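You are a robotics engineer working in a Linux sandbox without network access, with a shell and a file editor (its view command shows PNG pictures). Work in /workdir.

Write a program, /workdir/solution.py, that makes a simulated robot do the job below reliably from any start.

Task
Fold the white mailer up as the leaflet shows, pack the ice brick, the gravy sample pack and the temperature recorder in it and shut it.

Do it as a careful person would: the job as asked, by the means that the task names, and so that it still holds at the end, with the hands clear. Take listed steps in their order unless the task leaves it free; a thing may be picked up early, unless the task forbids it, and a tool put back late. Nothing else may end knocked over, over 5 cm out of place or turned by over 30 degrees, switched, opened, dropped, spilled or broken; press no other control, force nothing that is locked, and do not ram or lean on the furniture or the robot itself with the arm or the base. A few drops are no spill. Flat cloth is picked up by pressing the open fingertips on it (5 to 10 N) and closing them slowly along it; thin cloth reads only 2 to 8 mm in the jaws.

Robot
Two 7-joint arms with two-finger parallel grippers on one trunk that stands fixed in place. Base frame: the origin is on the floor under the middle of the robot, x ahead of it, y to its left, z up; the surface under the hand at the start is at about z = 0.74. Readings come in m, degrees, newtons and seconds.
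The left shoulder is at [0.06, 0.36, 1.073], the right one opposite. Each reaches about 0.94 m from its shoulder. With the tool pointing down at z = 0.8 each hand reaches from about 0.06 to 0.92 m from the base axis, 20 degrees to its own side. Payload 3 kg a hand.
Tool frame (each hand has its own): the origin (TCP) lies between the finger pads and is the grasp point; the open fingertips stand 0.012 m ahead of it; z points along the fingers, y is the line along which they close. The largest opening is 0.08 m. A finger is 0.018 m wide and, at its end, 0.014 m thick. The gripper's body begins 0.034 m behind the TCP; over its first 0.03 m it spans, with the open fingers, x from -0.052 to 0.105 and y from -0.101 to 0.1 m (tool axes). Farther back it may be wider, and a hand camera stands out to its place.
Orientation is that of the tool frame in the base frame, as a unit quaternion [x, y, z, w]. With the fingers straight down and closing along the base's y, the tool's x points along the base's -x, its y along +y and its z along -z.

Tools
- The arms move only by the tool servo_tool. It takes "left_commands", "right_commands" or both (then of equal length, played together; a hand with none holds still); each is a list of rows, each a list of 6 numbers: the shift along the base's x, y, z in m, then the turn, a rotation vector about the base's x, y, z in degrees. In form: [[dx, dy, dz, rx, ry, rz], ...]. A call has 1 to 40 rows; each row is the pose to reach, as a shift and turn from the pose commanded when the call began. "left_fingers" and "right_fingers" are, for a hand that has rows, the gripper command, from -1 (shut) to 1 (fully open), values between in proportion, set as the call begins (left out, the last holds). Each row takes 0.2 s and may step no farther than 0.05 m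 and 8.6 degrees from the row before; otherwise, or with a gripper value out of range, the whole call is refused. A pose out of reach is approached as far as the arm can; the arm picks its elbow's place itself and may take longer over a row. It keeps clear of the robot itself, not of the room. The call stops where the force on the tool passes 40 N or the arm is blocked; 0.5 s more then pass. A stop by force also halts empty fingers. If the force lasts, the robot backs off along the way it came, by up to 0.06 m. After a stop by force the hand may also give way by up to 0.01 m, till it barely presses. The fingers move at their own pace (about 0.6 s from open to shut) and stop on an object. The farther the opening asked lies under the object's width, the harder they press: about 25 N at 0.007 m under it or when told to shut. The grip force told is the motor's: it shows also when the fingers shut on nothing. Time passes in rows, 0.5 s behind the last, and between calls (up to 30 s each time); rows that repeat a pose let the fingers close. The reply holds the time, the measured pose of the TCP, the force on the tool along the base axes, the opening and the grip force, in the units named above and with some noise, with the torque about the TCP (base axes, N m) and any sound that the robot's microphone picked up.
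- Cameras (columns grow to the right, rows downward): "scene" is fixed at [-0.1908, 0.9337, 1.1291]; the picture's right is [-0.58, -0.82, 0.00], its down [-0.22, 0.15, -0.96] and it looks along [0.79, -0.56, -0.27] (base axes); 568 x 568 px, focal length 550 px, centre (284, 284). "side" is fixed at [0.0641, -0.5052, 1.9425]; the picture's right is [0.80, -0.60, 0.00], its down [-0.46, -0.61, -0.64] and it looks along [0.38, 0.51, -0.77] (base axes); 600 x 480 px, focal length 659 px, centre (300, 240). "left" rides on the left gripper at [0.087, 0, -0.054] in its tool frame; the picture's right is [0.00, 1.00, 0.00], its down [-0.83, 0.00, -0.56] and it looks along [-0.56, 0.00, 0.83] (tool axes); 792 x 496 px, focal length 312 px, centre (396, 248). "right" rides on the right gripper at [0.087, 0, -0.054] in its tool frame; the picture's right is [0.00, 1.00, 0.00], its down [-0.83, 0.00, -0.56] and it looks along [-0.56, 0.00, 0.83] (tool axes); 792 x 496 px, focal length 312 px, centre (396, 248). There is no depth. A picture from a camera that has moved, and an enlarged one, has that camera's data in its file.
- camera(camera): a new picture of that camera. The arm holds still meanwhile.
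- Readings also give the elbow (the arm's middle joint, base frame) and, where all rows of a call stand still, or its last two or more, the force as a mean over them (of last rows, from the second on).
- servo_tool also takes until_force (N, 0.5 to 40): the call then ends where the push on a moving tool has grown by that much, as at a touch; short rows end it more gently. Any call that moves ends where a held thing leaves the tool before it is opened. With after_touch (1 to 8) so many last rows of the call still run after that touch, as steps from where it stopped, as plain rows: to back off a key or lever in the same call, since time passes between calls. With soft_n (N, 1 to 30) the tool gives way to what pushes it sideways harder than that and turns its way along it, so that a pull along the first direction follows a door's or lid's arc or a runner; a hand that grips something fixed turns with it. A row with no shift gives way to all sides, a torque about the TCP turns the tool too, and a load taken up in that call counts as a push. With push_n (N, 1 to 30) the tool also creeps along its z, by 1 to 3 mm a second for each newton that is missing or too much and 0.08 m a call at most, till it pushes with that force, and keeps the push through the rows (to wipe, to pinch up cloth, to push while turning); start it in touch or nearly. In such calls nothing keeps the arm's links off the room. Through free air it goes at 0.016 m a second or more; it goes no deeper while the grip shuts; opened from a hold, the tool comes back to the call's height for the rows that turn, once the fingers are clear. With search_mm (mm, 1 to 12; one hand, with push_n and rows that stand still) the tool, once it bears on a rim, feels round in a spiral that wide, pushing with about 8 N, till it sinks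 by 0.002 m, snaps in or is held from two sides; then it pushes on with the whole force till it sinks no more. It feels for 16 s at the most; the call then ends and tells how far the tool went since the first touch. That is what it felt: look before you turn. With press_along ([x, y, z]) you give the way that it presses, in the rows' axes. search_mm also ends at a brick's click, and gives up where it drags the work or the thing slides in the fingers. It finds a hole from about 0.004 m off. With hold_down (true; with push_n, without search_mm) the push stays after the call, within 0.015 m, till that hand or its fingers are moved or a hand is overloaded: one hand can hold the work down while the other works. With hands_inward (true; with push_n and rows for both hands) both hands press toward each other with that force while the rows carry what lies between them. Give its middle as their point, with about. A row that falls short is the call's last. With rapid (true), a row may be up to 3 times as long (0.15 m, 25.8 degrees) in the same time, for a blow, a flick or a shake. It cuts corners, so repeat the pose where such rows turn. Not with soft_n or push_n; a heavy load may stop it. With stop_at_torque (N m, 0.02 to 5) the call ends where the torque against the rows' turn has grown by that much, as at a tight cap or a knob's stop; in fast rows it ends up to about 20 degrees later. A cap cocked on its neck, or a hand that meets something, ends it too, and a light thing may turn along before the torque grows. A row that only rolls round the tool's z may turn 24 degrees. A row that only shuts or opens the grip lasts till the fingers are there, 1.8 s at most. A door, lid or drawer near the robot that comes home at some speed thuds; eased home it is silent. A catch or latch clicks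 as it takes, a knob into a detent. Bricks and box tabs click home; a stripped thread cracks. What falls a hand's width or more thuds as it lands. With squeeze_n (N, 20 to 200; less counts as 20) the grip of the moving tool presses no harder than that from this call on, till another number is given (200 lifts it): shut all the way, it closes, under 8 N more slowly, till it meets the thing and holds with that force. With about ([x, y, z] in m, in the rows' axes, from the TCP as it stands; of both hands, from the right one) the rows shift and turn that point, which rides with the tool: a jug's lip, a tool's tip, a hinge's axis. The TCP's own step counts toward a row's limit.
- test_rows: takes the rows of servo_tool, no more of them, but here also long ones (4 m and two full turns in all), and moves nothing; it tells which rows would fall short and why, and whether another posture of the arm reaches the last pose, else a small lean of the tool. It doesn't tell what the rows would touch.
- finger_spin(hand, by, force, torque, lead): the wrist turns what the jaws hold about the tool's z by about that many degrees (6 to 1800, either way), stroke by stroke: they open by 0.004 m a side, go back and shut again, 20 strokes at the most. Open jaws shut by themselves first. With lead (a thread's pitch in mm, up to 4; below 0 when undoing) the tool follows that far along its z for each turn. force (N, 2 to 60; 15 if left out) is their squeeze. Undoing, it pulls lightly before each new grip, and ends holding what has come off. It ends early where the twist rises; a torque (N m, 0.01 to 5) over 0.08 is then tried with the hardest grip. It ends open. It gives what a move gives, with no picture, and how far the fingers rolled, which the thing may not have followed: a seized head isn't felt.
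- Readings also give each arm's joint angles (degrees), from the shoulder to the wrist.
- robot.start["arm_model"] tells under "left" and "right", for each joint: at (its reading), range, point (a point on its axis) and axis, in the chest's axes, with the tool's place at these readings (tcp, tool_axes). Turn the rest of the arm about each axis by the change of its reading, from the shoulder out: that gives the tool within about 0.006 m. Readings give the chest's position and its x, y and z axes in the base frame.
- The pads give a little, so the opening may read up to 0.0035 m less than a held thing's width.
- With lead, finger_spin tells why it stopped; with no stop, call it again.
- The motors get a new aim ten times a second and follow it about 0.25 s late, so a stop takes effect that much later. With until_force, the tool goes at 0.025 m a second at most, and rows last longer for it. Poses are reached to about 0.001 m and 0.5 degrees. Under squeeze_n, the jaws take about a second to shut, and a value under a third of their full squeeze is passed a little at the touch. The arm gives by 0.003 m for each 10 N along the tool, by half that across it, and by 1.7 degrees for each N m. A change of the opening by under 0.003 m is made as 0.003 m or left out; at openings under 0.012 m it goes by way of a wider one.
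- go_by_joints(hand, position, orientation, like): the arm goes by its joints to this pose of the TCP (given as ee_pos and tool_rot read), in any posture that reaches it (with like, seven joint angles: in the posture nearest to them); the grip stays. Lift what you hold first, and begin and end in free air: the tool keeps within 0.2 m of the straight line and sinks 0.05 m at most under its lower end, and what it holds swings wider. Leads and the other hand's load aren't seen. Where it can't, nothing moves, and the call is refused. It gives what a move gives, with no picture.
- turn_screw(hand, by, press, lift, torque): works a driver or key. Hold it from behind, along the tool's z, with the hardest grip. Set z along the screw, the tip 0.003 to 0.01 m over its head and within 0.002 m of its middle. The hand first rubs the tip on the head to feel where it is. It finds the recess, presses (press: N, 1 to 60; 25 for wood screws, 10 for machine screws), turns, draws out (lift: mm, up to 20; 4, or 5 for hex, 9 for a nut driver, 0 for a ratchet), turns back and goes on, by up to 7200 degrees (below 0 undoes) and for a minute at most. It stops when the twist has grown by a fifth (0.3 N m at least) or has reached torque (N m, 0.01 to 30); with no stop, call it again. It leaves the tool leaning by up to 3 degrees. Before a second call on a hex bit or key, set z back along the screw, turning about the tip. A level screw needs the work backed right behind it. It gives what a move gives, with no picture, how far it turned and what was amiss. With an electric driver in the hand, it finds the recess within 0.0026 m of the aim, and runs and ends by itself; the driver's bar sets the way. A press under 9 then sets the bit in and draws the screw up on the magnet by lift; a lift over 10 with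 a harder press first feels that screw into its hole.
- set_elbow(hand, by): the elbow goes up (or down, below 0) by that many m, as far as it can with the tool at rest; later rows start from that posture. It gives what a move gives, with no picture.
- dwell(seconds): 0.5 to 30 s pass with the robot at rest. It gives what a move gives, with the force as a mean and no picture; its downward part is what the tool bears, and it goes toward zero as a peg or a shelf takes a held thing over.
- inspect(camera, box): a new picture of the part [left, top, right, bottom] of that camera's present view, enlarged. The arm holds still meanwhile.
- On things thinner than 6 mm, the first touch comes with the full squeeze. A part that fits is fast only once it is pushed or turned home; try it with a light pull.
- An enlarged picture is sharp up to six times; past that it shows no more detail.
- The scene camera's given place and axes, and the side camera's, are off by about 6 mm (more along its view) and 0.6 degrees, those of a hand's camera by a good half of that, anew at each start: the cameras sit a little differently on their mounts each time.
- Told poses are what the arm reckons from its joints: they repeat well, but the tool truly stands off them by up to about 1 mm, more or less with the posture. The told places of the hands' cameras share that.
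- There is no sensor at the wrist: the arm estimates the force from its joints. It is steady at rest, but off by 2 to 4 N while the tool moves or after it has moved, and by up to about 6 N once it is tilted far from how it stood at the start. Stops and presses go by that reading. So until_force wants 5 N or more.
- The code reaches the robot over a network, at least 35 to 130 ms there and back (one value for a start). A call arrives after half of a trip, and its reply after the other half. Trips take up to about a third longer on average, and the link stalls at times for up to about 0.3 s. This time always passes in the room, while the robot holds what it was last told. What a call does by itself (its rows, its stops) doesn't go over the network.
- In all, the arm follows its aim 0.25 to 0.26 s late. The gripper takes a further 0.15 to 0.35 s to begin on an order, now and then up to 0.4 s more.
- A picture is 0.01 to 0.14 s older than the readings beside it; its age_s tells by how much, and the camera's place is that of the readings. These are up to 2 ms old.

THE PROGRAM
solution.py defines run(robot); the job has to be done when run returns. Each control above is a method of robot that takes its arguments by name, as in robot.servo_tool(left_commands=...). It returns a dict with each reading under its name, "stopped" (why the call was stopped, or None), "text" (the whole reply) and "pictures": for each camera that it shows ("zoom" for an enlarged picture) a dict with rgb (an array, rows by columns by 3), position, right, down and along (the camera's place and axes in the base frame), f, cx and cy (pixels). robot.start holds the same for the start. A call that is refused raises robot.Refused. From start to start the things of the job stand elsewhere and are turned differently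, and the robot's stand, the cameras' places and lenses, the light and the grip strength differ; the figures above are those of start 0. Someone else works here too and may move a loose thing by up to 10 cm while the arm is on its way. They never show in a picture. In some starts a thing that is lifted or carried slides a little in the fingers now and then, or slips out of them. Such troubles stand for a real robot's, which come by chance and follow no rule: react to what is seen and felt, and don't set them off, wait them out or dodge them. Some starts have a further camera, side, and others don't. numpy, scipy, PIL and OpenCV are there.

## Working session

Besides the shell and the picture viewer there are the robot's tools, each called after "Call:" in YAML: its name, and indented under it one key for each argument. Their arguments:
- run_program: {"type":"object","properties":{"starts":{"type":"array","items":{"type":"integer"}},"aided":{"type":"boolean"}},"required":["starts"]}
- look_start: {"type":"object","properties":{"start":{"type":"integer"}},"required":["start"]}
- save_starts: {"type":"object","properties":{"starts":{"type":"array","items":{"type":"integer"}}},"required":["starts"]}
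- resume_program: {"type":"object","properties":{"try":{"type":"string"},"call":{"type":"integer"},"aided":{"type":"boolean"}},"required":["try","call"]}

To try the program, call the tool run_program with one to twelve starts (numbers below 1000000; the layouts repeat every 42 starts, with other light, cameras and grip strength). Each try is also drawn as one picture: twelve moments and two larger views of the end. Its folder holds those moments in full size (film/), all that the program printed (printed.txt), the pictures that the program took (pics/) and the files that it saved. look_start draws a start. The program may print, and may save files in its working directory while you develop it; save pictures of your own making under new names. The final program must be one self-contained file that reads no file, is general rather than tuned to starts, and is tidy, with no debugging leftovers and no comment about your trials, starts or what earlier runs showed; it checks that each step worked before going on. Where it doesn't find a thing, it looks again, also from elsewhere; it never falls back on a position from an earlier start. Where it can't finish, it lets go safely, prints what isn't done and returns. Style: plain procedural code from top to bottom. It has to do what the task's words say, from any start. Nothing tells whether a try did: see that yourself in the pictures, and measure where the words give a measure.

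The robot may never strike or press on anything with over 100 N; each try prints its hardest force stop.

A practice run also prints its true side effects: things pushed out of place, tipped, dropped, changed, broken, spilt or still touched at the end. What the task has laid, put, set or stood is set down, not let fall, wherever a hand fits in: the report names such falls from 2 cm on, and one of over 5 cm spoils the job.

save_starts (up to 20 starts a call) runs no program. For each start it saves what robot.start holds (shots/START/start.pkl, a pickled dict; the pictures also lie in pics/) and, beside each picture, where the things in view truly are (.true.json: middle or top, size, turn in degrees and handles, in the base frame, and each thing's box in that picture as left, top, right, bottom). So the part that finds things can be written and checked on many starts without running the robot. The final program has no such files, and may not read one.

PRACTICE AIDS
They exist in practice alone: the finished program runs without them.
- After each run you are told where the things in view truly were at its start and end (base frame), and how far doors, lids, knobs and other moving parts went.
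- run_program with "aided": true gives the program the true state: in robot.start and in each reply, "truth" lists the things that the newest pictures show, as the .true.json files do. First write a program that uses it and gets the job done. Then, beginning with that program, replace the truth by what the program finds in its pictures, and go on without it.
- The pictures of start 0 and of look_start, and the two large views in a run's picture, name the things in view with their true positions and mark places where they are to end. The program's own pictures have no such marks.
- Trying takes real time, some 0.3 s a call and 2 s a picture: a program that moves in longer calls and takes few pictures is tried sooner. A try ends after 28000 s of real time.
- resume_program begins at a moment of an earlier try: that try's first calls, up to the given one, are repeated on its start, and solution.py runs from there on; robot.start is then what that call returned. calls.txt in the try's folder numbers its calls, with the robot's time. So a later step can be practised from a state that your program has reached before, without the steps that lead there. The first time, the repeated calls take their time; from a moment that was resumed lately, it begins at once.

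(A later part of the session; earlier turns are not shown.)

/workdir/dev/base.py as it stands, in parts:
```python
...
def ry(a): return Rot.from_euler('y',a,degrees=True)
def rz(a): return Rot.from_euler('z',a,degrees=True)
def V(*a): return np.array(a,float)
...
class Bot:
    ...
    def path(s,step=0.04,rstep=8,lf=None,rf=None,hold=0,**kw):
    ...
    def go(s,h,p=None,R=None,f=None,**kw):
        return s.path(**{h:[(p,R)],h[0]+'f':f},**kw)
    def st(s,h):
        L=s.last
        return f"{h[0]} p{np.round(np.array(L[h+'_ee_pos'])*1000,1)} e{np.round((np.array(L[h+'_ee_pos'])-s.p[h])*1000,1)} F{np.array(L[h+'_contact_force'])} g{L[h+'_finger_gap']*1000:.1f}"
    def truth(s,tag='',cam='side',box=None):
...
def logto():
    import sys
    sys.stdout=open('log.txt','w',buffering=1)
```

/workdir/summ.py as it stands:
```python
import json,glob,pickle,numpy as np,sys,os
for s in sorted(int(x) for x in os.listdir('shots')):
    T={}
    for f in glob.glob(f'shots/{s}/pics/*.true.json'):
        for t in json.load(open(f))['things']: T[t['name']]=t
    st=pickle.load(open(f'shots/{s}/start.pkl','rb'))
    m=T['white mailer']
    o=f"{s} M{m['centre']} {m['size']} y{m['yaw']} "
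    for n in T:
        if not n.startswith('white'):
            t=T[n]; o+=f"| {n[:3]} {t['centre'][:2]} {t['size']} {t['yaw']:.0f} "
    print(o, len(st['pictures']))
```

```bash
cd /workdir
cat > dev/model.py <<'EOF'
import numpy as np,cv2,json
from scipy.spatial.transform import Rotation as Rot
from PIL import Image
# panels in flat box coordinates (mm): parent, hinge point, hinge axis (positive = fold up/in), outline
def mir(P): return [(x,-y) for x,y in P][::-1]
def mx(P): return [(-x,y) for x,y in P][::-1]
EAR=[(62,95),(126,95),(124,125),(110,150),(66,150),(62,146)]
WING=[(131,87),(236,87),(216,147),(178,147),(155,129),(141,114),(133,100)]
PAN={'base':(None,None,None,[(-58.9,-98.3),(58.9,-98.3),(58.9,98.3),(-58.9,98.3)]),
 'F':('base',(-58.9,0),(0,1),[(-127.7,-95),(-58.9,-95),(-58.9,95),(-127.7,95)]),
 'B':('base',(58.9,0),(0,-1),[(58.9,-95),(127.9,-95),(127.9,95),(58.9,95)]),
 'lid':('B',(127.9,0),(0,-1),[(127.9,-87),(242.7,-87),(242.7,87),(127.9,87)]),
 'tuck':('lid',(242.7,0),(0,-1),[(242.7,-83.5),(288,-83.5),(300,-78),(305,-66),(305,66),(300,78),(288,83.5),(242.7,83.5)])}
for s,k,m in (('L',1,lambda P:P),('R',-1,mir)):
    PAN[s+'o']=('base',(0,98.3*k),(k,0),m([(-60.5,98.3),(60.5,98.3),(60.5,167.3),(-60.5,167.3)]))
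    PAN[s+'t']=(s+'o',(0,167.3*k),(k,0),m([(-56.5,167.3),(56.5,167.3),(56.5,173.8),(-56.5,173.8)]))
    PAN[s+'i']=(s+'t',(0,173.8*k),(k,0),m([(-56.5,173.8),(56.5,173.8),(54,242),(-54,242)]))
    PAN[s+'Be']=('B',(0,95*k),(k,0),m(EAR))
    PAN[s+'Fe']=('F',(0,95*k),(k,0),m(mx(EAR)))
    PAN[s+'w']=('lid',(0,87*k),(k,0),m(WING))
def frames(ang,C=(0,0,0),R0=None):
    T={'base':(np.eye(3) if R0 is None else R0.as_matrix(),np.array(C,float)+[0,0,0.0015])}
    for n,(par,p,a,_) in PAN.items():
        if par is None: continue
        Q=Rot.from_rotvec(np.array([*a,0.])*np.radians(ang.get(n,0))).as_matrix(); p=np.array([*p,0])/1000
        R,t=T[par]; T[n]=(R@Q,t+R@(p-Q@p))
    return T
def card(ang,C=(0,0,0),R0=None):
    T=frames(ang,C,R0)
    return {n:(np.c_[np.array(PAN[n][3])/1000,np.zeros(len(PAN[n][3]))]@T[n][0].T+T[n][1]) for n in PAN}
def boxp(x,y,z): return np.array([(a,b,c) for a in x for b in y for c in z])/1000
def hand(gap=0):
    g=gap*500
    P={'body':np.r_[boxp((-19,19),(-96,96),(-34,)),boxp((-21,21),(-101,101),(-42,)),boxp((-31,31),(-101,101),(-92,-100)),boxp((-25,25),(-90,90),(-112,))],
       'cam':np.array([(87,0,-54)])/1000+boxp((-13,13),(-13,13),(-15,15))@Rot.from_euler('y',-34,degrees=True).as_matrix().T,
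       'strut':np.r_[boxp((28,36),(-5,5),(-108,-98)),boxp((84,92),(-5,5),(-68,-58))],
       'aux':boxp((-52,-34),(-13,13),(-92,-55)),
       'wrist':np.array([(45*np.cos(a),45*np.sin(a),z) for a in np.arange(8)*np.pi/4 for z in(-112,-260)])/1000}
    for s in (1,-1):
        P[f'tip{s}']=boxp((-9,9),(s*g,s*(g+14)),(-6,12))
        P[f'fin{s}']=np.r_[boxp((-9,9),(s*(g+7),s*(g+14)),(-6,)),boxp((-10.5,10.5),(s*(g+13),s*(g+26)),(-26,-34))]
    return P
def load(f):
    c=json.load(open(f.replace('.png','.json'))); c['rgb']=np.array(Image.open(f).convert('RGB')); return c
def proj(c,P):
    d=P-np.array(c['position']); z=d@np.array(c['along'])
    return np.stack([c['cx']+c['f']*(d@np.array(c['right']))/z, c['cy']+c['f']*(d@np.array(c['down']))/z],-1)
def draw_hand(im,c,p,R,gap,col=(0,255,0)):
    for n,P in hand(gap).items():
        uv=proj(c,R.apply(P)+p)-0.5
        cv2.polylines(im,[(cv2.convexHull(uv.astype(np.float32))*16).astype(np.int32)],True,col,1,cv2.LINE_AA,4)
def draw_card(im,c,ang,C,R0,col=(255,0,0)):
    for n,P in card(ang,C,R0).items():
        cv2.polylines(im,[((proj(c,P)-0.5)*16).astype(np.int32)],True,col,1,cv2.LINE_AA,4)
EOF
python3 - <<'EOF'
import sys; sys.path.insert(0,'/workdir/dev')
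from model import *
DOWN=Rot.from_quat([0,1,0,0]); ims=[]
for f,y,g in (('011',-35,0.08),('013',55,0.08),('018',-35,0)):
    c=load(f'/workdir/runs/003_start0/pics/{f}_zoom.png'); im=cv2.resize(c['rgb'],None,fx=1.5,fy=1.5)
    for k in('f','cx','cy'): c[k]*=1.5
    draw_hand(im,c,np.array([0.4,0.4,0.9]),Rot.from_euler('z',y,degrees=True)*DOWN,g)
    ims.append(im[250:780,310:852])
Image.fromarray(np.hstack(ims)).save('/workdir/pics/a.png')
EOF
```

```text
(no output)
```

View /workdir/pics/a.png

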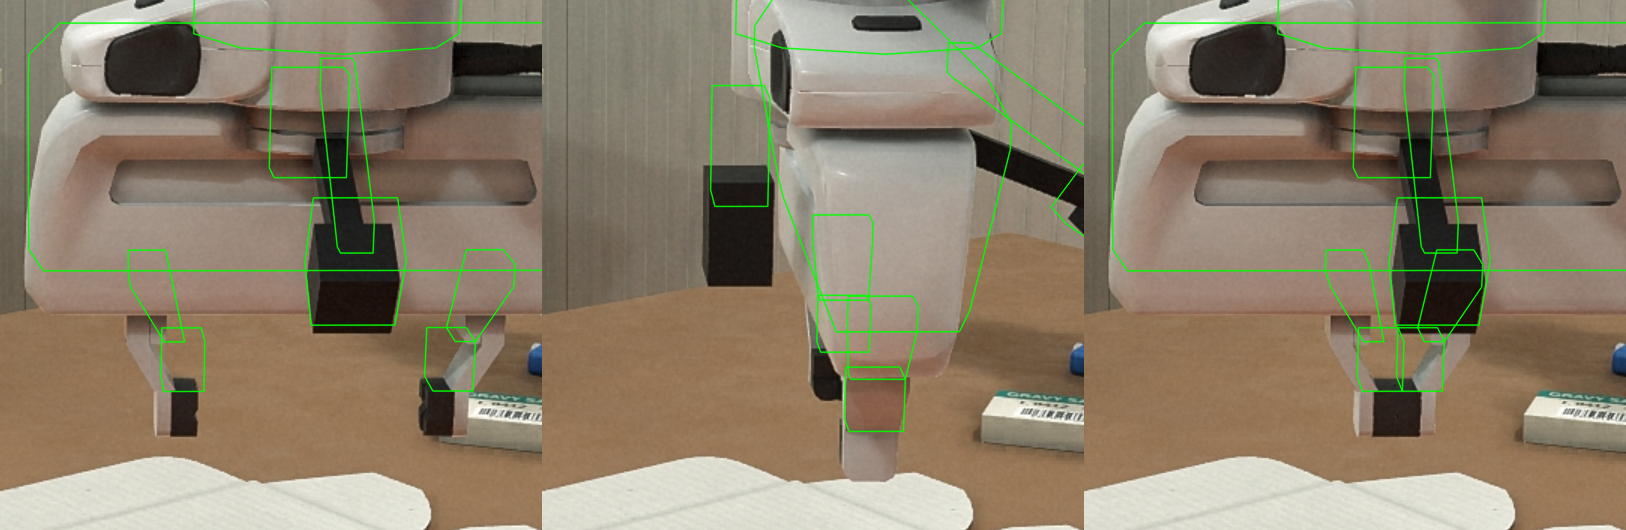

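```bash
cd /workdir; ls; ls dev runs; cat dev/base.py
```

```text
dev
pics
runs
shots
solution.py
start0
summ.py
dev:
base.py
geom0.py
kin.py
model.py
mont.py
rect0.py

runs:
002_start0
003_start0
004_start0
005_start0
006_start0
007_start0
008_start13
009_start13
010_start13
011_start13
012_start13
013_start13
014_start13
015_start13
016_start13
import numpy as np
from scipy.spatial.transform import Rotation as Rot, Slerp
np.set_printoptions(precision=4,suppress=True,linewidth=200)
DOWN=Rot.from_quat([0,1,0,0])
H=('left','right')
def rx(a): return Rot.from_euler('x',a,degrees=True)
def ry(a): return Rot.from_euler('y',a,degrees=True)
def rz(a): return Rot.from_euler('z',a,degrees=True)
def V(*a): return np.array(a,float)
SHORT={'left outer wall':'Lo','left wall top':'Lt','left inner wall':'Li','right outer wall':'Ro','right wall top':'Rt','right inner wall':'Ri','front wall':'F','back wall':'B','lid':'lid','tuck flap':'tuck','left front ear':'LFe','left back ear':'LBe','right front ear':'RFe','right back ear':'RBe','left lid wing':'Lw','right lid wing':'Rw'}
class Bot:
    def __init__(s,robot):
        s.r=robot; s.last=robot.start; s.p={}; s.R={}; s.T={}
        for h in H: s.sync(h)
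    def sync(s,h):
        s.p[h]=np.array(s.last[h+'_ee_pos'],float); s.R[h]=Rot.from_quat(s.last[h+'_tool_rot'])
    def path(s,step=0.04,rstep=8,lf=None,rf=None,hold=0,**kw):
        ways={h:kw.pop(h) for h in H if h in kw}
        N=max(len(w) for w in ways.values())
        cur={h:(s.p[h],s.R[h]) for h in ways}; seq={h:[] for h in ways}
        for k in range(N):
            nxt={}
            for h,w in ways.items():
                p,R=w[min(k,len(w)-1)]
                nxt[h]=(cur[h][0] if p is None else np.array(p,float),cur[h][1] if R is None else R)
            n=1
            for h in ways:
                n=max(n,int(np.ceil(np.linalg.norm(nxt[h][0]-cur[h][0])/step-1e-6)),int(np.ceil(np.degrees((nxt[h][1]*cur[h][1].inv()).magnitude())/rstep-1e-6)))
            for h in ways:
                rv=(nxt[h][1]*cur[h][1].inv()).as_rotvec()
                for i in range(1,n+1): seq[h].append((cur[h][0]+(nxt[h][0]-cur[h][0])*i/n,Rot.from_rotvec(rv*i/n)*cur[h][1]))
            cur=nxt
        for h in ways: seq[h]+= [seq[h][-1]]*hold
        M=len(seq[h])
        for a in range(0,M,40):
            args=dict(kw)
            for h in ways:
                args[h+'_commands']=[[float(x) for x in (*(p-s.p[h]),*(R*s.R[h].inv()).as_rotvec(degrees=True))] for p,R in seq[h][a:a+40]]
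            if lf is not None: args['left_fingers']=lf
            if rf is not None: args['right_fingers']=rf
            s.last=s.r.servo_tool(**args)
            extra=[l for l in s.last['text'].split('\n') if not l.startswith(('time_s','left_','right_','chest','left joints','right joints','stopped in','stops so far'))]
            if extra: print('  text:',extra)
            far=[h for h in ways if np.linalg.norm(np.array(s.last[h+'_ee_pos'])-seq[h][a:a+40][-1][0])>0.012]
            if far and not s.last['stopped'] and 'push_n' not in kw:
                print('  FAR',far,[(np.array(s.last[h+'_ee_pos']),seq[h][a:a+40][-1][0],s.last[h+'_joint angles']) for h in far])
                for h in far: s.sync(h)
                for h in ways:
                    if h not in far: s.p[h],s.R[h]=seq[h][a:a+40][-1]
                break
            if s.last['stopped']:
                if 'as much as was asked' not in s.last['stopped']: print('  stopped:',s.last['stopped'])
                for h in ways: s.sync(h)
                break
            for h in ways: s.p[h],s.R[h]=seq[h][a:a+40][-1]
        return s.last
    def go(s,h,p=None,R=None,f=None,**kw):
        return s.path(**{h:[(p,R)],h[0]+'f':f},**kw)
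    def st(s,h):
        L=s.last
        return f"{h[0]} p{np.round(np.array(L[h+'_ee_pos'])*1000,1)} e{np.round((np.array(L[h+'_ee_pos'])-s.p[h])*1000,1)} F{np.array(L[h+'_contact_force'])} g{L[h+'_finger_gap']*1000:.1f}"
    def truth(s,tag='',cam='side',box=None):
        r=s.r.camera(camera=cam) if box is None else s.r.inspect(camera=cam,box=box)
        o=''
        for t in r.get('truth',[]):
            n=t['name'].replace('white mailer ','')
            s.T[n]=t
            if n in SHORT: o+=f" {SHORT[n]}={t['now']:.0f}" if abs(t['now'])>0.9 else ''
            if n=='white mailer': o=f" M{t['centre']} th{t['yaw']+90:.0f} tilt{t['tilt']}"+o
        print(f"[{tag}]",o)
        return r
    def press(s,h,depth=0.003,reach=0.012):
        s.go(h,s.p[h]-V(0,0,reach),until_force=5,step=0.002)
        z=s.p[h][2]
        s.go(h,s.p[h]-V(0,0,depth),step=0.0015)
        return z
def logto():
    import sys
    sys.stdout=open('log.txt','w',buffering=1)
```

```bash
cd /workdir; cat dev/model.py; cat dev/kin.py; python3 summ.py 2>/dev/null | head -50
```

```text
import numpy as np,cv2,json
from scipy.spatial.transform import Rotation as Rot
from PIL import Image
# panels in flat box coordinates (mm): parent, hinge point, hinge axis (positive = fold up/in), outline
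def mir(P): return [(x,-y) for x,y in P][::-1]
def mx(P): return [(-x,y) for x,y in P][::-1]
EAR=[(62,95),(126,95),(124,125),(110,150),(66,150),(62,146)]
WING=[(131,87),(236,87),(216,147),(178,147),(155,129),(141,114),(133,100)]
PAN={'base':(None,None,None,[(-58.9,-98.3),(58.9,-98.3),(58.9,98.3),(-58.9,98.3)]),
 'F':('base',(-58.9,0),(0,1),[(-127.7,-95),(-58.9,-95),(-58.9,95),(-127.7,95)]),
 'B':('base',(58.9,0),(0,-1),[(58.9,-95),(127.9,-95),(127.9,95),(58.9,95)]),
 'lid':('B',(127.9,0),(0,-1),[(127.9,-87),(242.7,-87),(242.7,87),(127.9,87)]),
 'tuck':('lid',(242.7,0),(0,-1),[(242.7,-83.5),(288,-83.5),(300,-78),(305,-66),(305,66),(300,78),(288,83.5),(242.7,83.5)])}
for s,k,m in (('L',1,lambda P:P),('R',-1,mir)):
    PAN[s+'o']=('base',(0,98.3*k),(k,0),m([(-60.5,98.3),(60.5,98.3),(60.5,167.3),(-60.5,167.3)]))
    PAN[s+'t']=(s+'o',(0,167.3*k),(k,0),m([(-56.5,167.3),(56.5,167.3),(56.5,173.8),(-56.5,173.8)]))
    PAN[s+'i']=(s+'t',(0,173.8*k),(k,0),m([(-56.5,173.8),(56.5,173.8),(54,242),(-54,242)]))
    PAN[s+'Be']=('B',(0,95*k),(k,0),m(EAR))
    PAN[s+'Fe']=('F',(0,95*k),(k,0),m(mx(EAR)))
    PAN[s+'w']=('lid',(0,87*k),(k,0),m(WING))
def frames(ang,C=(0,0,0),R0=None):
    T={'base':(np.eye(3) if R0 is None else R0.as_matrix(),np.array(C,float)+[0,0,0.0015])}
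    for n,(par,p,a,_) in PAN.items():
        if par is None: continue
        Q=Rot.from_rotvec(np.array([*a,0.])*np.radians(ang.get(n,0))).as_matrix(); p=np.array([*p,0])/1000
        R,t=T[par]; T[n]=(R@Q,t+R@(p-Q@p))
    return T
def card(ang,C=(0,0,0),R0=None):
    T=frames(ang,C,R0)
    return {n:(np.c_[np.array(PAN[n][3])/1000,np.zeros(len(PAN[n][3]))]@T[n][0].T+T[n][1]) for n in PAN}
def boxp(x,y,z): return np.array([(a,b,c) for a in x for b in y for c in z])/1000
def hand(gap=0):
    g=gap*500
    P={'body':np.r_[boxp((-19,19),(-96,96),(-34,)),boxp((-21,21),(-101,101),(-42,)),boxp((-31,31),(-101,101),(-92,-100)),boxp((-25,25),(-90,90),(-112,))],
       'cam':np.array([(87,0,-54)])/1000+boxp((-13,13),(-13,13),(-15,15))@Rot.from_euler('y',-34,degrees=True).as_matrix().T,
       'strut':np.r_[boxp((28,36),(-5,5),(-108,-98)),boxp((84,92),(-5,5),(-68,-58))],
       'aux':boxp((-52,-34),(-13,13),(-92,-55)),
       'wrist':np.array([(45*np.cos(a),45*np.sin(a),z) for a in np.arange(8)*np.pi/4 for z in(-112,-260)])/1000}
    for s in (1,-1):
        P[f'tip{s}']=boxp((-9,9),(s*g,s*(g+14)),(-6,12))
        P[f'fin{s}']=np.r_[boxp((-9,9),(s*(g+7),s*(g+14)),(-6,)),boxp((-10.5,10.5),(s*(g+13),s*(g+26)),(-26,-34))]
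    return P
def load(f):
    c=json.load(open(f.replace('.png','.json'))); c['rgb']=np.array(Image.open(f).convert('RGB')); return c
def proj(c,P):
    d=P-np.array(c['position']); z=d@np.array(c['along'])
    return np.stack([c['cx']+c['f']*(d@np.array(c['right']))/z, c['cy']+c['f']*(d@np.array(c['down']))/z],-1)
def draw_hand(im,c,p,R,gap,col=(0,255,0)):
    for n,P in hand(gap).items():
        uv=proj(c,R.apply(P)+p)-0.5
        cv2.polylines(im,[(cv2.convexHull(uv.astype(np.float32))*16).astype(np.int32)],True,col,1,cv2.LINE_AA,4)
def draw_card(im,c,ang,C,R0,col=(255,0,0)):
    for n,P in card(ang,C,R0).items():
        cv2.polylines(im,[((proj(c,P)-0.5)*16).astype(np.int32)],True,col,1,cv2.LINE_AA,4)
import numpy as np,pickle
from scipy.spatial.transform import Rotation as Rot
from scipy.optimize import least_squares
st=pickle.load(open('/workdir/shots/0/start.pkl','rb'))
AM=st['arm_model']; CH=np.array([0,0,1.073])
def rod(a,t):
    K=np.array([[0,-a[2],a[1]],[a[2],0,-a[0]],[-a[1],a[0],0]]); return np.eye(3)+np.sin(t)*K+(1-np.cos(t))*K@K
def fk(h,q,full=False):
    m=AM[h]; R=np.eye(3); t=np.zeros(3); P=[];A=[]
    for i in range(7):
        a=np.array(m['axis'][i]); a=a/np.linalg.norm(a); p=np.array(m['point'][i])
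        P.append(R@p+t+CH); A.append(R@a)
        Q=rod(a,np.radians(q[i]-m['at'][i])); t=t+R@(p-Q@p); R=R@Q
    out=(R@np.array(m['tcp'])+t+CH, R@np.array(m['tool_axes']).T)
    return out+(np.array(P),np.array(A)) if full else out
def ik(h,p,R,q0=None,margin=3,iters=150):
    m=AM[h]; rg=np.array(m['range']); q=np.array(m['at'] if q0 is None else q0,float)
    Rm=R.as_matrix()
    for it in range(iters):
        x,M,P,A=fk(h,q,True)
        e=np.r_[p-x,0.3*Rot.from_matrix(Rm@M.T).as_rotvec()]
        if np.linalg.norm(e)<2e-4: break
        J=np.r_[np.cross(A,x-P).T,0.3*A.T]
        free=np.ones(7,bool)
        for _ in range(3):
            Jf=J*free
            dq=np.degrees(Jf.T@np.linalg.solve(Jf@Jf.T+1e-4*np.eye(6),e))
            hit=((q+dq<rg[:,0]+margin)|(q+dq>rg[:,1]-margin))&free&((q<=rg[:,0]+margin+1e-6)|(q>=rg[:,1]-margin-1e-6))
            if not hit.any(): break
            free&=~hit
        dq*=min(1,10/np.abs(dq).max())
        q=np.clip(q+dq,rg[:,0]+margin,rg[:,1]-margin)
    return q,np.linalg.norm(e)
if __name__=='__main__':
    print(fk('left',[-12.9, 24.0, -5.1, 148.0, 13.9, 8.6, -121.5]),fk('right',[37.7, 52.5, 17.4, 90.0, -20.9, 40.8, -25.4]))
    DOWN=Rot.from_quat([0,1,0,0])
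    for h in('left','right'):
      for p in ([0.5,0.1,0.76],[0.5,0.25,0.76],[0.5,-0.05,0.76]):
        q,e=ik(h,np.array(p),DOWN); print(h,p,q.round(),round(e,4))
0 M[0.456, 0.249, 0.741] [0.196, 0.118, 0.003] y-90.0 | ice [0.724, -0.153] [0.109, 0.052, 0.017] 23 | gra [0.674, -0.015] [0.085, 0.052, 0.017] -146 | tem [0.45, -0.114] [0.072, 0.036, 0.016] -122  4
1 M[0.435, 0.2, 0.741] [0.196, 0.118, 0.003] y-102.0 | ice [0.402, -0.209] [0.109, 0.052, 0.017] -109 | gra [0.566, -0.284] [0.085, 0.052, 0.017] 21 | tem [0.577, -0.107] [0.072, 0.036, 0.016] -46  4
2 M[0.548, 0.176, 0.741] [0.196, 0.118, 0.003] y-122.0 | ice [0.575, -0.138] [0.109, 0.052, 0.017] 76 | gra [0.445, -0.204] [0.085, 0.052, 0.017] 70 | tem [0.67, -0.254] [0.072, 0.036, 0.016] -46  4
3 M[0.541, 0.143, 0.741] [0.196, 0.118, 0.003] y-26.0 | ice [0.419, -0.265] [0.109, 0.052, 0.017] 35 | gra [0.68, -0.27] [0.085, 0.052, 0.017] -150 | tem [0.562, -0.197] [0.072, 0.036, 0.016] 64  4
4 M[0.382, 0.284, 0.741] [0.196, 0.118, 0.003] y-72.0 | ice [0.665, -0.132] [0.109, 0.052, 0.017] 112 | gra [0.471, -0.058] [0.085, 0.052, 0.017] 14 | tem [0.328, -0.091] [0.072, 0.036, 0.016] 66  4
5 M[0.47, 0.168, 0.741] [0.196, 0.118, 0.003] y-79.0 | ice [0.391, -0.245] [0.109, 0.052, 0.017] 51 | gra [0.512, -0.143] [0.085, 0.052, 0.017] 165 | tem [0.649, -0.168] [0.072, 0.036, 0.016] 138  4
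6 M[0.548, 0.261, 0.741] [0.196, 0.118, 0.003] y-130.0 | ice [0.489, -0.002] [0.109, 0.052, 0.017] 37 | gra [0.466, -0.153] [0.085, 0.052, 0.017] 33 | tem [0.707, -0.08] [0.072, 0.036, 0.016] 12  4
7 M[0.543, 0.179, 0.741] [0.196, 0.118, 0.003] y172.0 | ice [0.464, -0.238] [0.109, 0.052, 0.017] -20 | gra [0.641, -0.199] [0.085, 0.052, 0.017] 37 | tem [0.754, -0.03] [0.072, 0.036, 0.016] -61  4
8 M[0.508, 0.188, 0.741] [0.196, 0.118, 0.003] y-62.0 | ice [0.442, -0.203] [0.109, 0.052, 0.017] -98 | gra [0.568, -0.113] [0.085, 0.052, 0.017] 99 | tem [0.416, -0.053] [0.072, 0.036, 0.016] 66  4
9 M[0.588, 0.178, 0.741] [0.196, 0.118, 0.003] y-137.0 | ice [0.463, -0.301] [0.109, 0.052, 0.017] -46 | gra [0.546, -0.176] [0.085, 0.052, 0.017] 0 | tem [0.638, -0.132] [0.072, 0.036, 0.016] -98  4
10 M[0.626, 0.175, 0.741] [0.196, 0.118, 0.003] y-52.0 | ice [0.56, -0.026] [0.109, 0.052, 0.017] 167 | gra [0.547, -0.136] [0.085, 0.052, 0.017] 18 | tem [0.837, -0.057] [0.072, 0.036, 0.016] 33  4
11 M[0.537, 0.253, 0.741] [0.196, 0.118, 0.003] y-96.0 | ice [0.465, -0.156] [0.109, 0.052, 0.017] -47 | gra [0.397, 0.034] [0.085, 0.052, 0.017] 104 | tem [0.639, -0.116] [0.072, 0.036, 0.016] -93  4
12 M[0.608, 0.291, 0.741] [0.196, 0.118, 0.003] y-19.0 | ice [0.527, -0.123] [0.109, 0.052, 0.017] 42 | gra [0.632, 0.064] [0.085, 0.052, 0.017] 117 | tem [0.743, 0.052] [0.072, 0.036, 0.016] 27  4
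13 M[0.509, 0.205, 0.741] [0.196, 0.118, 0.003] y-91.0 | ice [0.441, -0.219] [0.109, 0.052, 0.017] 154 | gra [0.604, -0.243] [0.085, 0.052, 0.017] 106 | tem [0.697, -0.028] [0.072, 0.036, 0.016] -155  4
14 M[0.574, 0.244, 0.741] [0.196, 0.118, 0.003] y19.0 | ice [0.367, -0.027] [0.109, 0.052, 0.017] -167 | gra [0.491, 0.004] [0.085, 0.052, 0.017] 164 | tem [0.655, 0.025] [0.072, 0.036, 0.016] 20  4
15 M[0.535, 0.204, 0.741] [0.196, 0.118, 0.003] y-102.0 | ice [0.819, -0.145] [0.109, 0.052, 0.017] -64 | gra [0.634, -0.209] [0.085, 0.052, 0.017] -178 | tem [0.493, -0.128] [0.072, 0.036, 0.016] -150  4
16 M[0.473, 0.165, 0.741] [0.196, 0.118, 0.003] y-113.0 | ice [0.36, -0.176] [0.109, 0.052, 0.017] -118 | gra [0.526, -0.186] [0.085, 0.052, 0.017] 18 | tem [0.501, -0.056] [0.072, 0.036, 0.016] 27  4
17 M[0.561, 0.145, 0.741] [0.196, 0.118, 0.003] y-100.0 | ice [0.391, -0.159] [0.109, 0.052, 0.017] 107 | gra [0.539, -0.188] [0.085, 0.052, 0.017] 69 | tem [0.7, -0.154] [0.072, 0.036, 0.016] -15  4
18 M[0.48, 0.222, 0.741] [0.196, 0.118, 0.003] y-74.0 | ice [0.464, -0.1] [0.109, 0.052, 0.017] -51 | gra [0.716, -0.084] [0.085, 0.052, 0.017] 43 | tem [0.583, -0.294] [0.072, 0.036, 0.016] 127  4
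19 M[0.529, 0.244, 0.741] [0.196, 0.118, 0.003] y-113.0 | ice [0.462, -0.179] [0.109, 0.052, 0.017] -150 | gra [0.595, -0.152] [0.085, 0.052, 0.017] -38 | tem [0.778, -0.071] [0.072, 0.036, 0.016] -161  4
```

View /workdir/start0/pics/000_side.png

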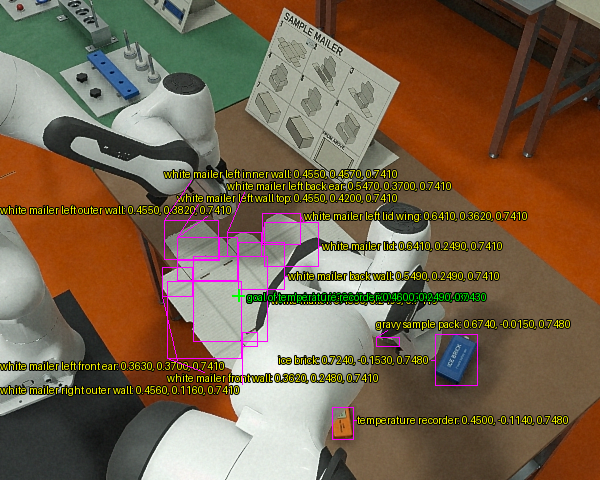

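View /workdir/start0/pics/000_scene.png

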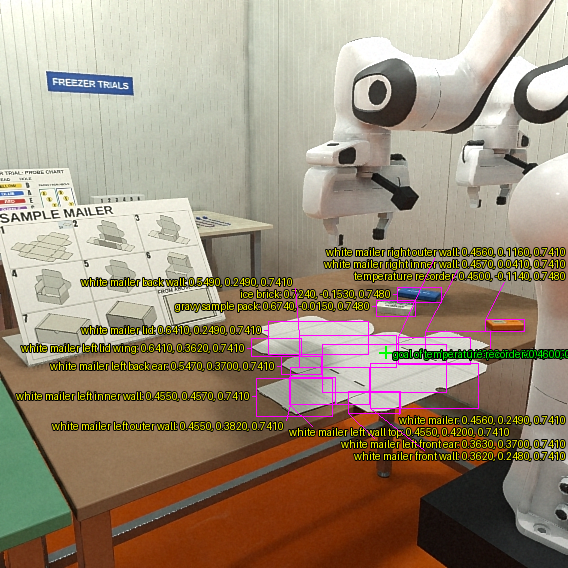

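```bash
cd /workdir; cat solution.py | sed -n '72,200p'; ls shots/0 shots/0/pics; cat shots/13/pics/000_side.true.json | head -c 5000
```

```text
    def press(s,h,depth=0.003,reach=0.012):
        s.go(h,s.p[h]-V(0,0,reach),until_force=5,step=0.002)
        z=s.p[h][2]
        s.go(h,s.p[h]-V(0,0,depth),step=0.0015)
        return z
def logto():
    import sys
    sys.stdout=open('log.txt','w',buffering=1)
def run(robot):
    logto()
    b=Bot(robot)
    C=V(0.509,0.205,0.74); Q=rz(-1.2)
    def W(x,y,z): return C+Q.apply([x,y,z])
    RL=Q*DOWN
    b.path(right=[(W(0,-0.05,0.12),Q*rz(90)*DOWN)],left=[(W(-0.069,0.228,0.15),RL)],lf=-1,rf=1)
    b.path(right=[(W(0,-0.0,0.022),None)],left=[(W(-0.069,0.228,0.018),None)])
    b.path(right=[(W(0,-0.0,0.008),None)],left=[(W(-0.069,0.228,0.0123),None)],step=0.002)
    print(b.st('right'),b.st('left'),b.last['left_joint angles'])
    box=[200,240,460,440]
    for k in range(4):
        b.go('left',b.p['left']+V(0.002,0,0),step=0.001); print(b.st('left'))
    p0=b.p['left'].copy()
    def arc(a):
        t=np.radians(a); return V(a*0.00012,0.13*(np.cos(t)-1),0.13*np.sin(t))
    prev=0
    for a in (10,20,30,40):
        b.path(left=[(p0+arc(x),None) for x in np.linspace(prev,a,6)]); print(b.st('left')); prev=a
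        b.truth(f'lift {a}','scene',box)
    b.go('left',b.p['left']+V(-0.02,0.0,0))
    b.truth(f'released','scene',box)
    cor=V(0.009,0,0.012)
    R=rx(-45)*Q*rz(90)*DOWN
    def tip(y,z): return W(0,y,z)-R.apply(cor)
    b.go('left',W(-0.05,0.3,0.15))
    b.go('left',tip(0.27,0.1),R)
    b.go('left',tip(0.26,0.02),R,step=0.02)
    for y,z in ((0.22,0.02),(0.15,0.03),(0.125,0.04),(0.105,0.045),(0.085,0.045),(0.07,0.04)):
        b.go('left',tip(y,z),step=0.01); print(b.st('left'))
        b.truth(f'push {y}','scene',box)
        if y<0.16:
            b.go('left',tip(0.22,0.02),step=0.02)
            b.truth(f'back','scene',box)
    robot.dwell(seconds=20)
    b.truth(f'later','scene',box)
shots/0:
pics
start.pkl

shots/0/pics:
000_left.json
000_left.png
000_left.true.json
000_right.json
000_right.png
000_right.true.json
000_scene.json
000_scene.png
000_scene.true.json
000_side.json
000_side.png
000_side.true.json
{"time_s": 0.0, "things": [{"name": "white mailer", "centre": [0.509, 0.205, 0.741], "size": [0.196, 0.118, 0.003], "yaw": -91.0, "tilt": 0, "foot_top_z": [0.74, 0.743], "box": [283, 257, 367, 322]}, {"name": "ice brick", "centre": [0.441, -0.219, 0.748], "size": [0.109, 0.052, 0.017], "yaw": 154.0, "tilt": 0, "foot_top_z": [0.74, 0.757], "box": [408, 203, 443, 229]}, {"name": "white mailer inside", "top": [0.513, 0.205, 0.743], "size": [0.152, 0.091], "yaw": -91.0}, {"name": "gravy sample pack", "centre": [0.604, -0.243, 0.748], "size": [0.085, 0.052, 0.017], "yaw": 106.0, "tilt": 0, "foot_top_z": [0.74, 0.757], "box": [371, 184, 393, 205]}, {"name": "temperature recorder", "centre": [0.697, -0.028, 0.748], "size": [0.072, 0.036, 0.016], "yaw": -155.0, "tilt": 0, "foot_top_z": [0.74, 0.756], "box": [308, 209, 333, 221]}, {"name": "white mailer left back ear",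 "centre": [0.604, 0.324, 0.741], "handles": [[0.6, 0.345, 0.741]], "moves": "turns", "axis": [1.0, -0.02, 0.0], "pivot": [0.605, 0.298, 0.741], "now": 0.0, "shut_open": [90.0, 0.0], "box": [254, 285, 283, 309]}, {"name": "white mailer left outer wall", "centre": [0.512, 0.338, 0.741], "moves": "turns", "axis": [1.0, -0.02, 0.0], "pivot": [0.511, 0.303, 0.741], "now": -0.0, "shut_open": [90.0, 0.0], "box": [264, 298, 322, 341]}, {"name": "white mailer left wall top", "centre": [0.512, 0.376, 0.741], "moves": "turns", "axis": [1.0, -0.02, 0.0], "pivot": [0.512, 0.372, 0.741], "now": 0.0, "shut_open": [90.0, 0.0], "box": [263, 315, 302, 341]}, {"name": "white mailer left lid wing", "centre": [0.697, 0.314, 0.741], "handles": [[0.709, 0.34, 0.741]], "moves": "turns", "axis": [1.0, -0.02, 0.0], "pivot": [0.695, 0.288, 0.741], "now": 0.0, "shut_open": [90.0, 0.0], "box": [225, 265, 265, 288]}, {"name": "white mailer left inner wall", "centre": [0.513, 0.413, 0.741], "handles": [[0.514, 0.439, 0.741]], "moves": "turns", "axis": [1.0, -0.02, 0.0], "pivot": [0.513, 0.379, 0.741], "now": 0.0, "shut_open": [90.0, 0.0], "box": [244, 317, 301, 360]}, {"name": "white mailer back wall", "centre": [0.603, 0.203, 0.741], "moves": "turns", "axis": [-0.02, -1.0, 0.0], "pivot": [0.568, 0.204, 0.741], "now": -0.0, "shut_open": [90.0, 0.0], "box": [263, 247, 329, 297]}, {"name": "white mailer lid", "centre": [0.695, 0.201, 0.741], "moves": "turns", "axis": [-0.02, -1.0, 0.0], "pivot": [0.637, 0.202, 0.741], "now": -0.0, "shut_open": [90.0, 0.0], "box": [234, 232, 308, 283]}, {"name": "white mailer right inner wall", "centre": [0.505, -0.003, 0.741], "handles": [[0.505, -0.03, 0.741]], "moves": "turns", "axis": [-1.0, 0.02, 0.0], "pivot": [0.506, 0.031, 0.741], "now": 0.0, "shut_open": [90.0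, 0.0], "box": [348, 232, 393, 260]}, {"name": "white mailer left front ear", "centre": [0.419, 0.328, 0.741], "handles": [[0.424, 0.348, 0.741]], "moves": "turns", "axis": [1.0, -0.02, 0.0], "pivot": [0.417, 0.301, 0.741], "now": -0.0, "shut_open": [90.0, 0.0], "box": [311, 321, 347, 347]}, {"name": "white mailer right wall top", "centre": [0.506, 0.034, 0.741], "moves": "turns", "axis": [-1.0, 0.02, 0.0], "pivot": [0.506, 0.037, 0.741], "now": 0.0, "shut_open": [90.0, 0.0], "box": [346, 243, 382, 261]}, {"name": "white mailer front wall", "centre": [0.416, 0.207, 0.741], "moves": "turns", "axis": [0.02, 1.0, 0.0], "pivot": [0.45, 0.206, 0.741], "now": 0.0, "shut_open": [90.0, 0.0], "box": [323, 276, 390, 336]}]}
```

```bash
cd /workdir; cat dev/base.py > solution.py; cat >> solution.py <<'EOF'
def run(robot):
    logto()
    b=Bot(robot)
    box=[200,240,460,440]
    S={}
    def look(tag,cam='scene',bx=box):
        b.truth(tag,cam,bx)
        m=b.T['white mailer']; S['C']=V(m['centre'][0],m['centre'][1],0.74); S['Q']=rz(m['yaw']+90)
    def W(x,y,z): return S['C']+S['Q'].apply([x/1000,y/1000,z/1000])
    look('start')
    b.path(left=[(W(0,0,30),S['Q']*DOWN)],lf=1)
    print('truth in servo reply:',[t['name'] for t in b.last.get('truth',[])][:3])
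    b.go('left',W(0,0,17),step=0.005); b.go('left',W(0,0,12),step=0.002); print(b.st('left'))
    b.go('left',b.p['left']+V(0,-0.04,0),step=0.01); print(b.st('left')); look('drag -y 40')
    b.go('left',None,rz(20)*b.R['left'],rstep=4); print(b.st('left')); look('turn 20')
    b.go('left',None,rz(-20)*b.R['left'],rstep=4); print(b.st('left')); look('turn back')
    b.go('left',b.p['left']+V(0.02,0,0),step=0.01); print(b.st('left')); look('drag +x 20')
    b.go('left',b.p['left']+V(0,0,0.1))
    Q=S['Q']
    b.path(left=[(W(-150,40,100),Q*DOWN),(W(-142,40,20),None)],lf=-1)
    RH=Q*ry(12)*rz(90)*rz(90)*DOWN
    b.path(right=[(W(25,-100,150),Q*rz(90)*DOWN),(W(25,0,100),RH),(W(15,20,24),RH)],rf=1)
    b.path(right=[(W(15,20,13.5),None)],left=[(W(-142,40,12.5),None)],step=0.002); print(b.st('right'),b.st('left'))
    for k in range(7):
        b.go('left',b.p['left']+Q.apply([0.001,0,0]),step=0.001); print(b.st('left'))
    look('contact')
    p0=b.p['left'].copy()
    def arc(a):
        t=np.radians(a); return Q.apply(V(0.069*(1-np.cos(t))+a*0.0001,0,0.069*np.sin(t)))
    prev=0
    for a in (10,20,30,45,60):
        b.path(left=[(p0+arc(x),None) for x in np.linspace(prev,a,5)]); print(b.st('left')); prev=a
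        look(f'lift {a}')
    b.go('left',b.p['left']+V(-0.04,0,0.0),step=0.01); look('released')
    b.path(right=[(W(25,0,150),None),(W(25,-250,200),Q*rz(90)*DOWN)],left=[(b.p['left']+V(0,0,0.08),None)])
    look('clear')
    def pinch(a,r=58):
        t=np.radians(a); return (W(-58.9-r*np.cos(t),40,1.5+r*np.sin(t)),S['Q']*ry(a-90)*rz(-90)*DOWN)
    for tgt in (75,90,100,110,120,135,90,70):
        a0=max(b.T['white mailer front wall' if 'white mailer front wall' in b.T else 'front wall']['now'],55)
        b.path(left=[pinch(a0,110),pinch(a0)],lf=0)
        b.path(left=[pinch(a0)],lf=-1,hold=3,squeeze_n=20)
        b.path(left=[pinch(x) for x in np.linspace(a0,tgt,6)],hold=1); print(b.st('left'),b.last['left_wrist_torque'])
        look(f'held {tgt}')
        b.path(left=[pinch(tgt)],lf=0,hold=3); b.path(left=[pinch(tgt,110)])
        look(f'rest')
    robot.dwell(seconds=30); look('later')
EOF
```

```text
(no output)
```

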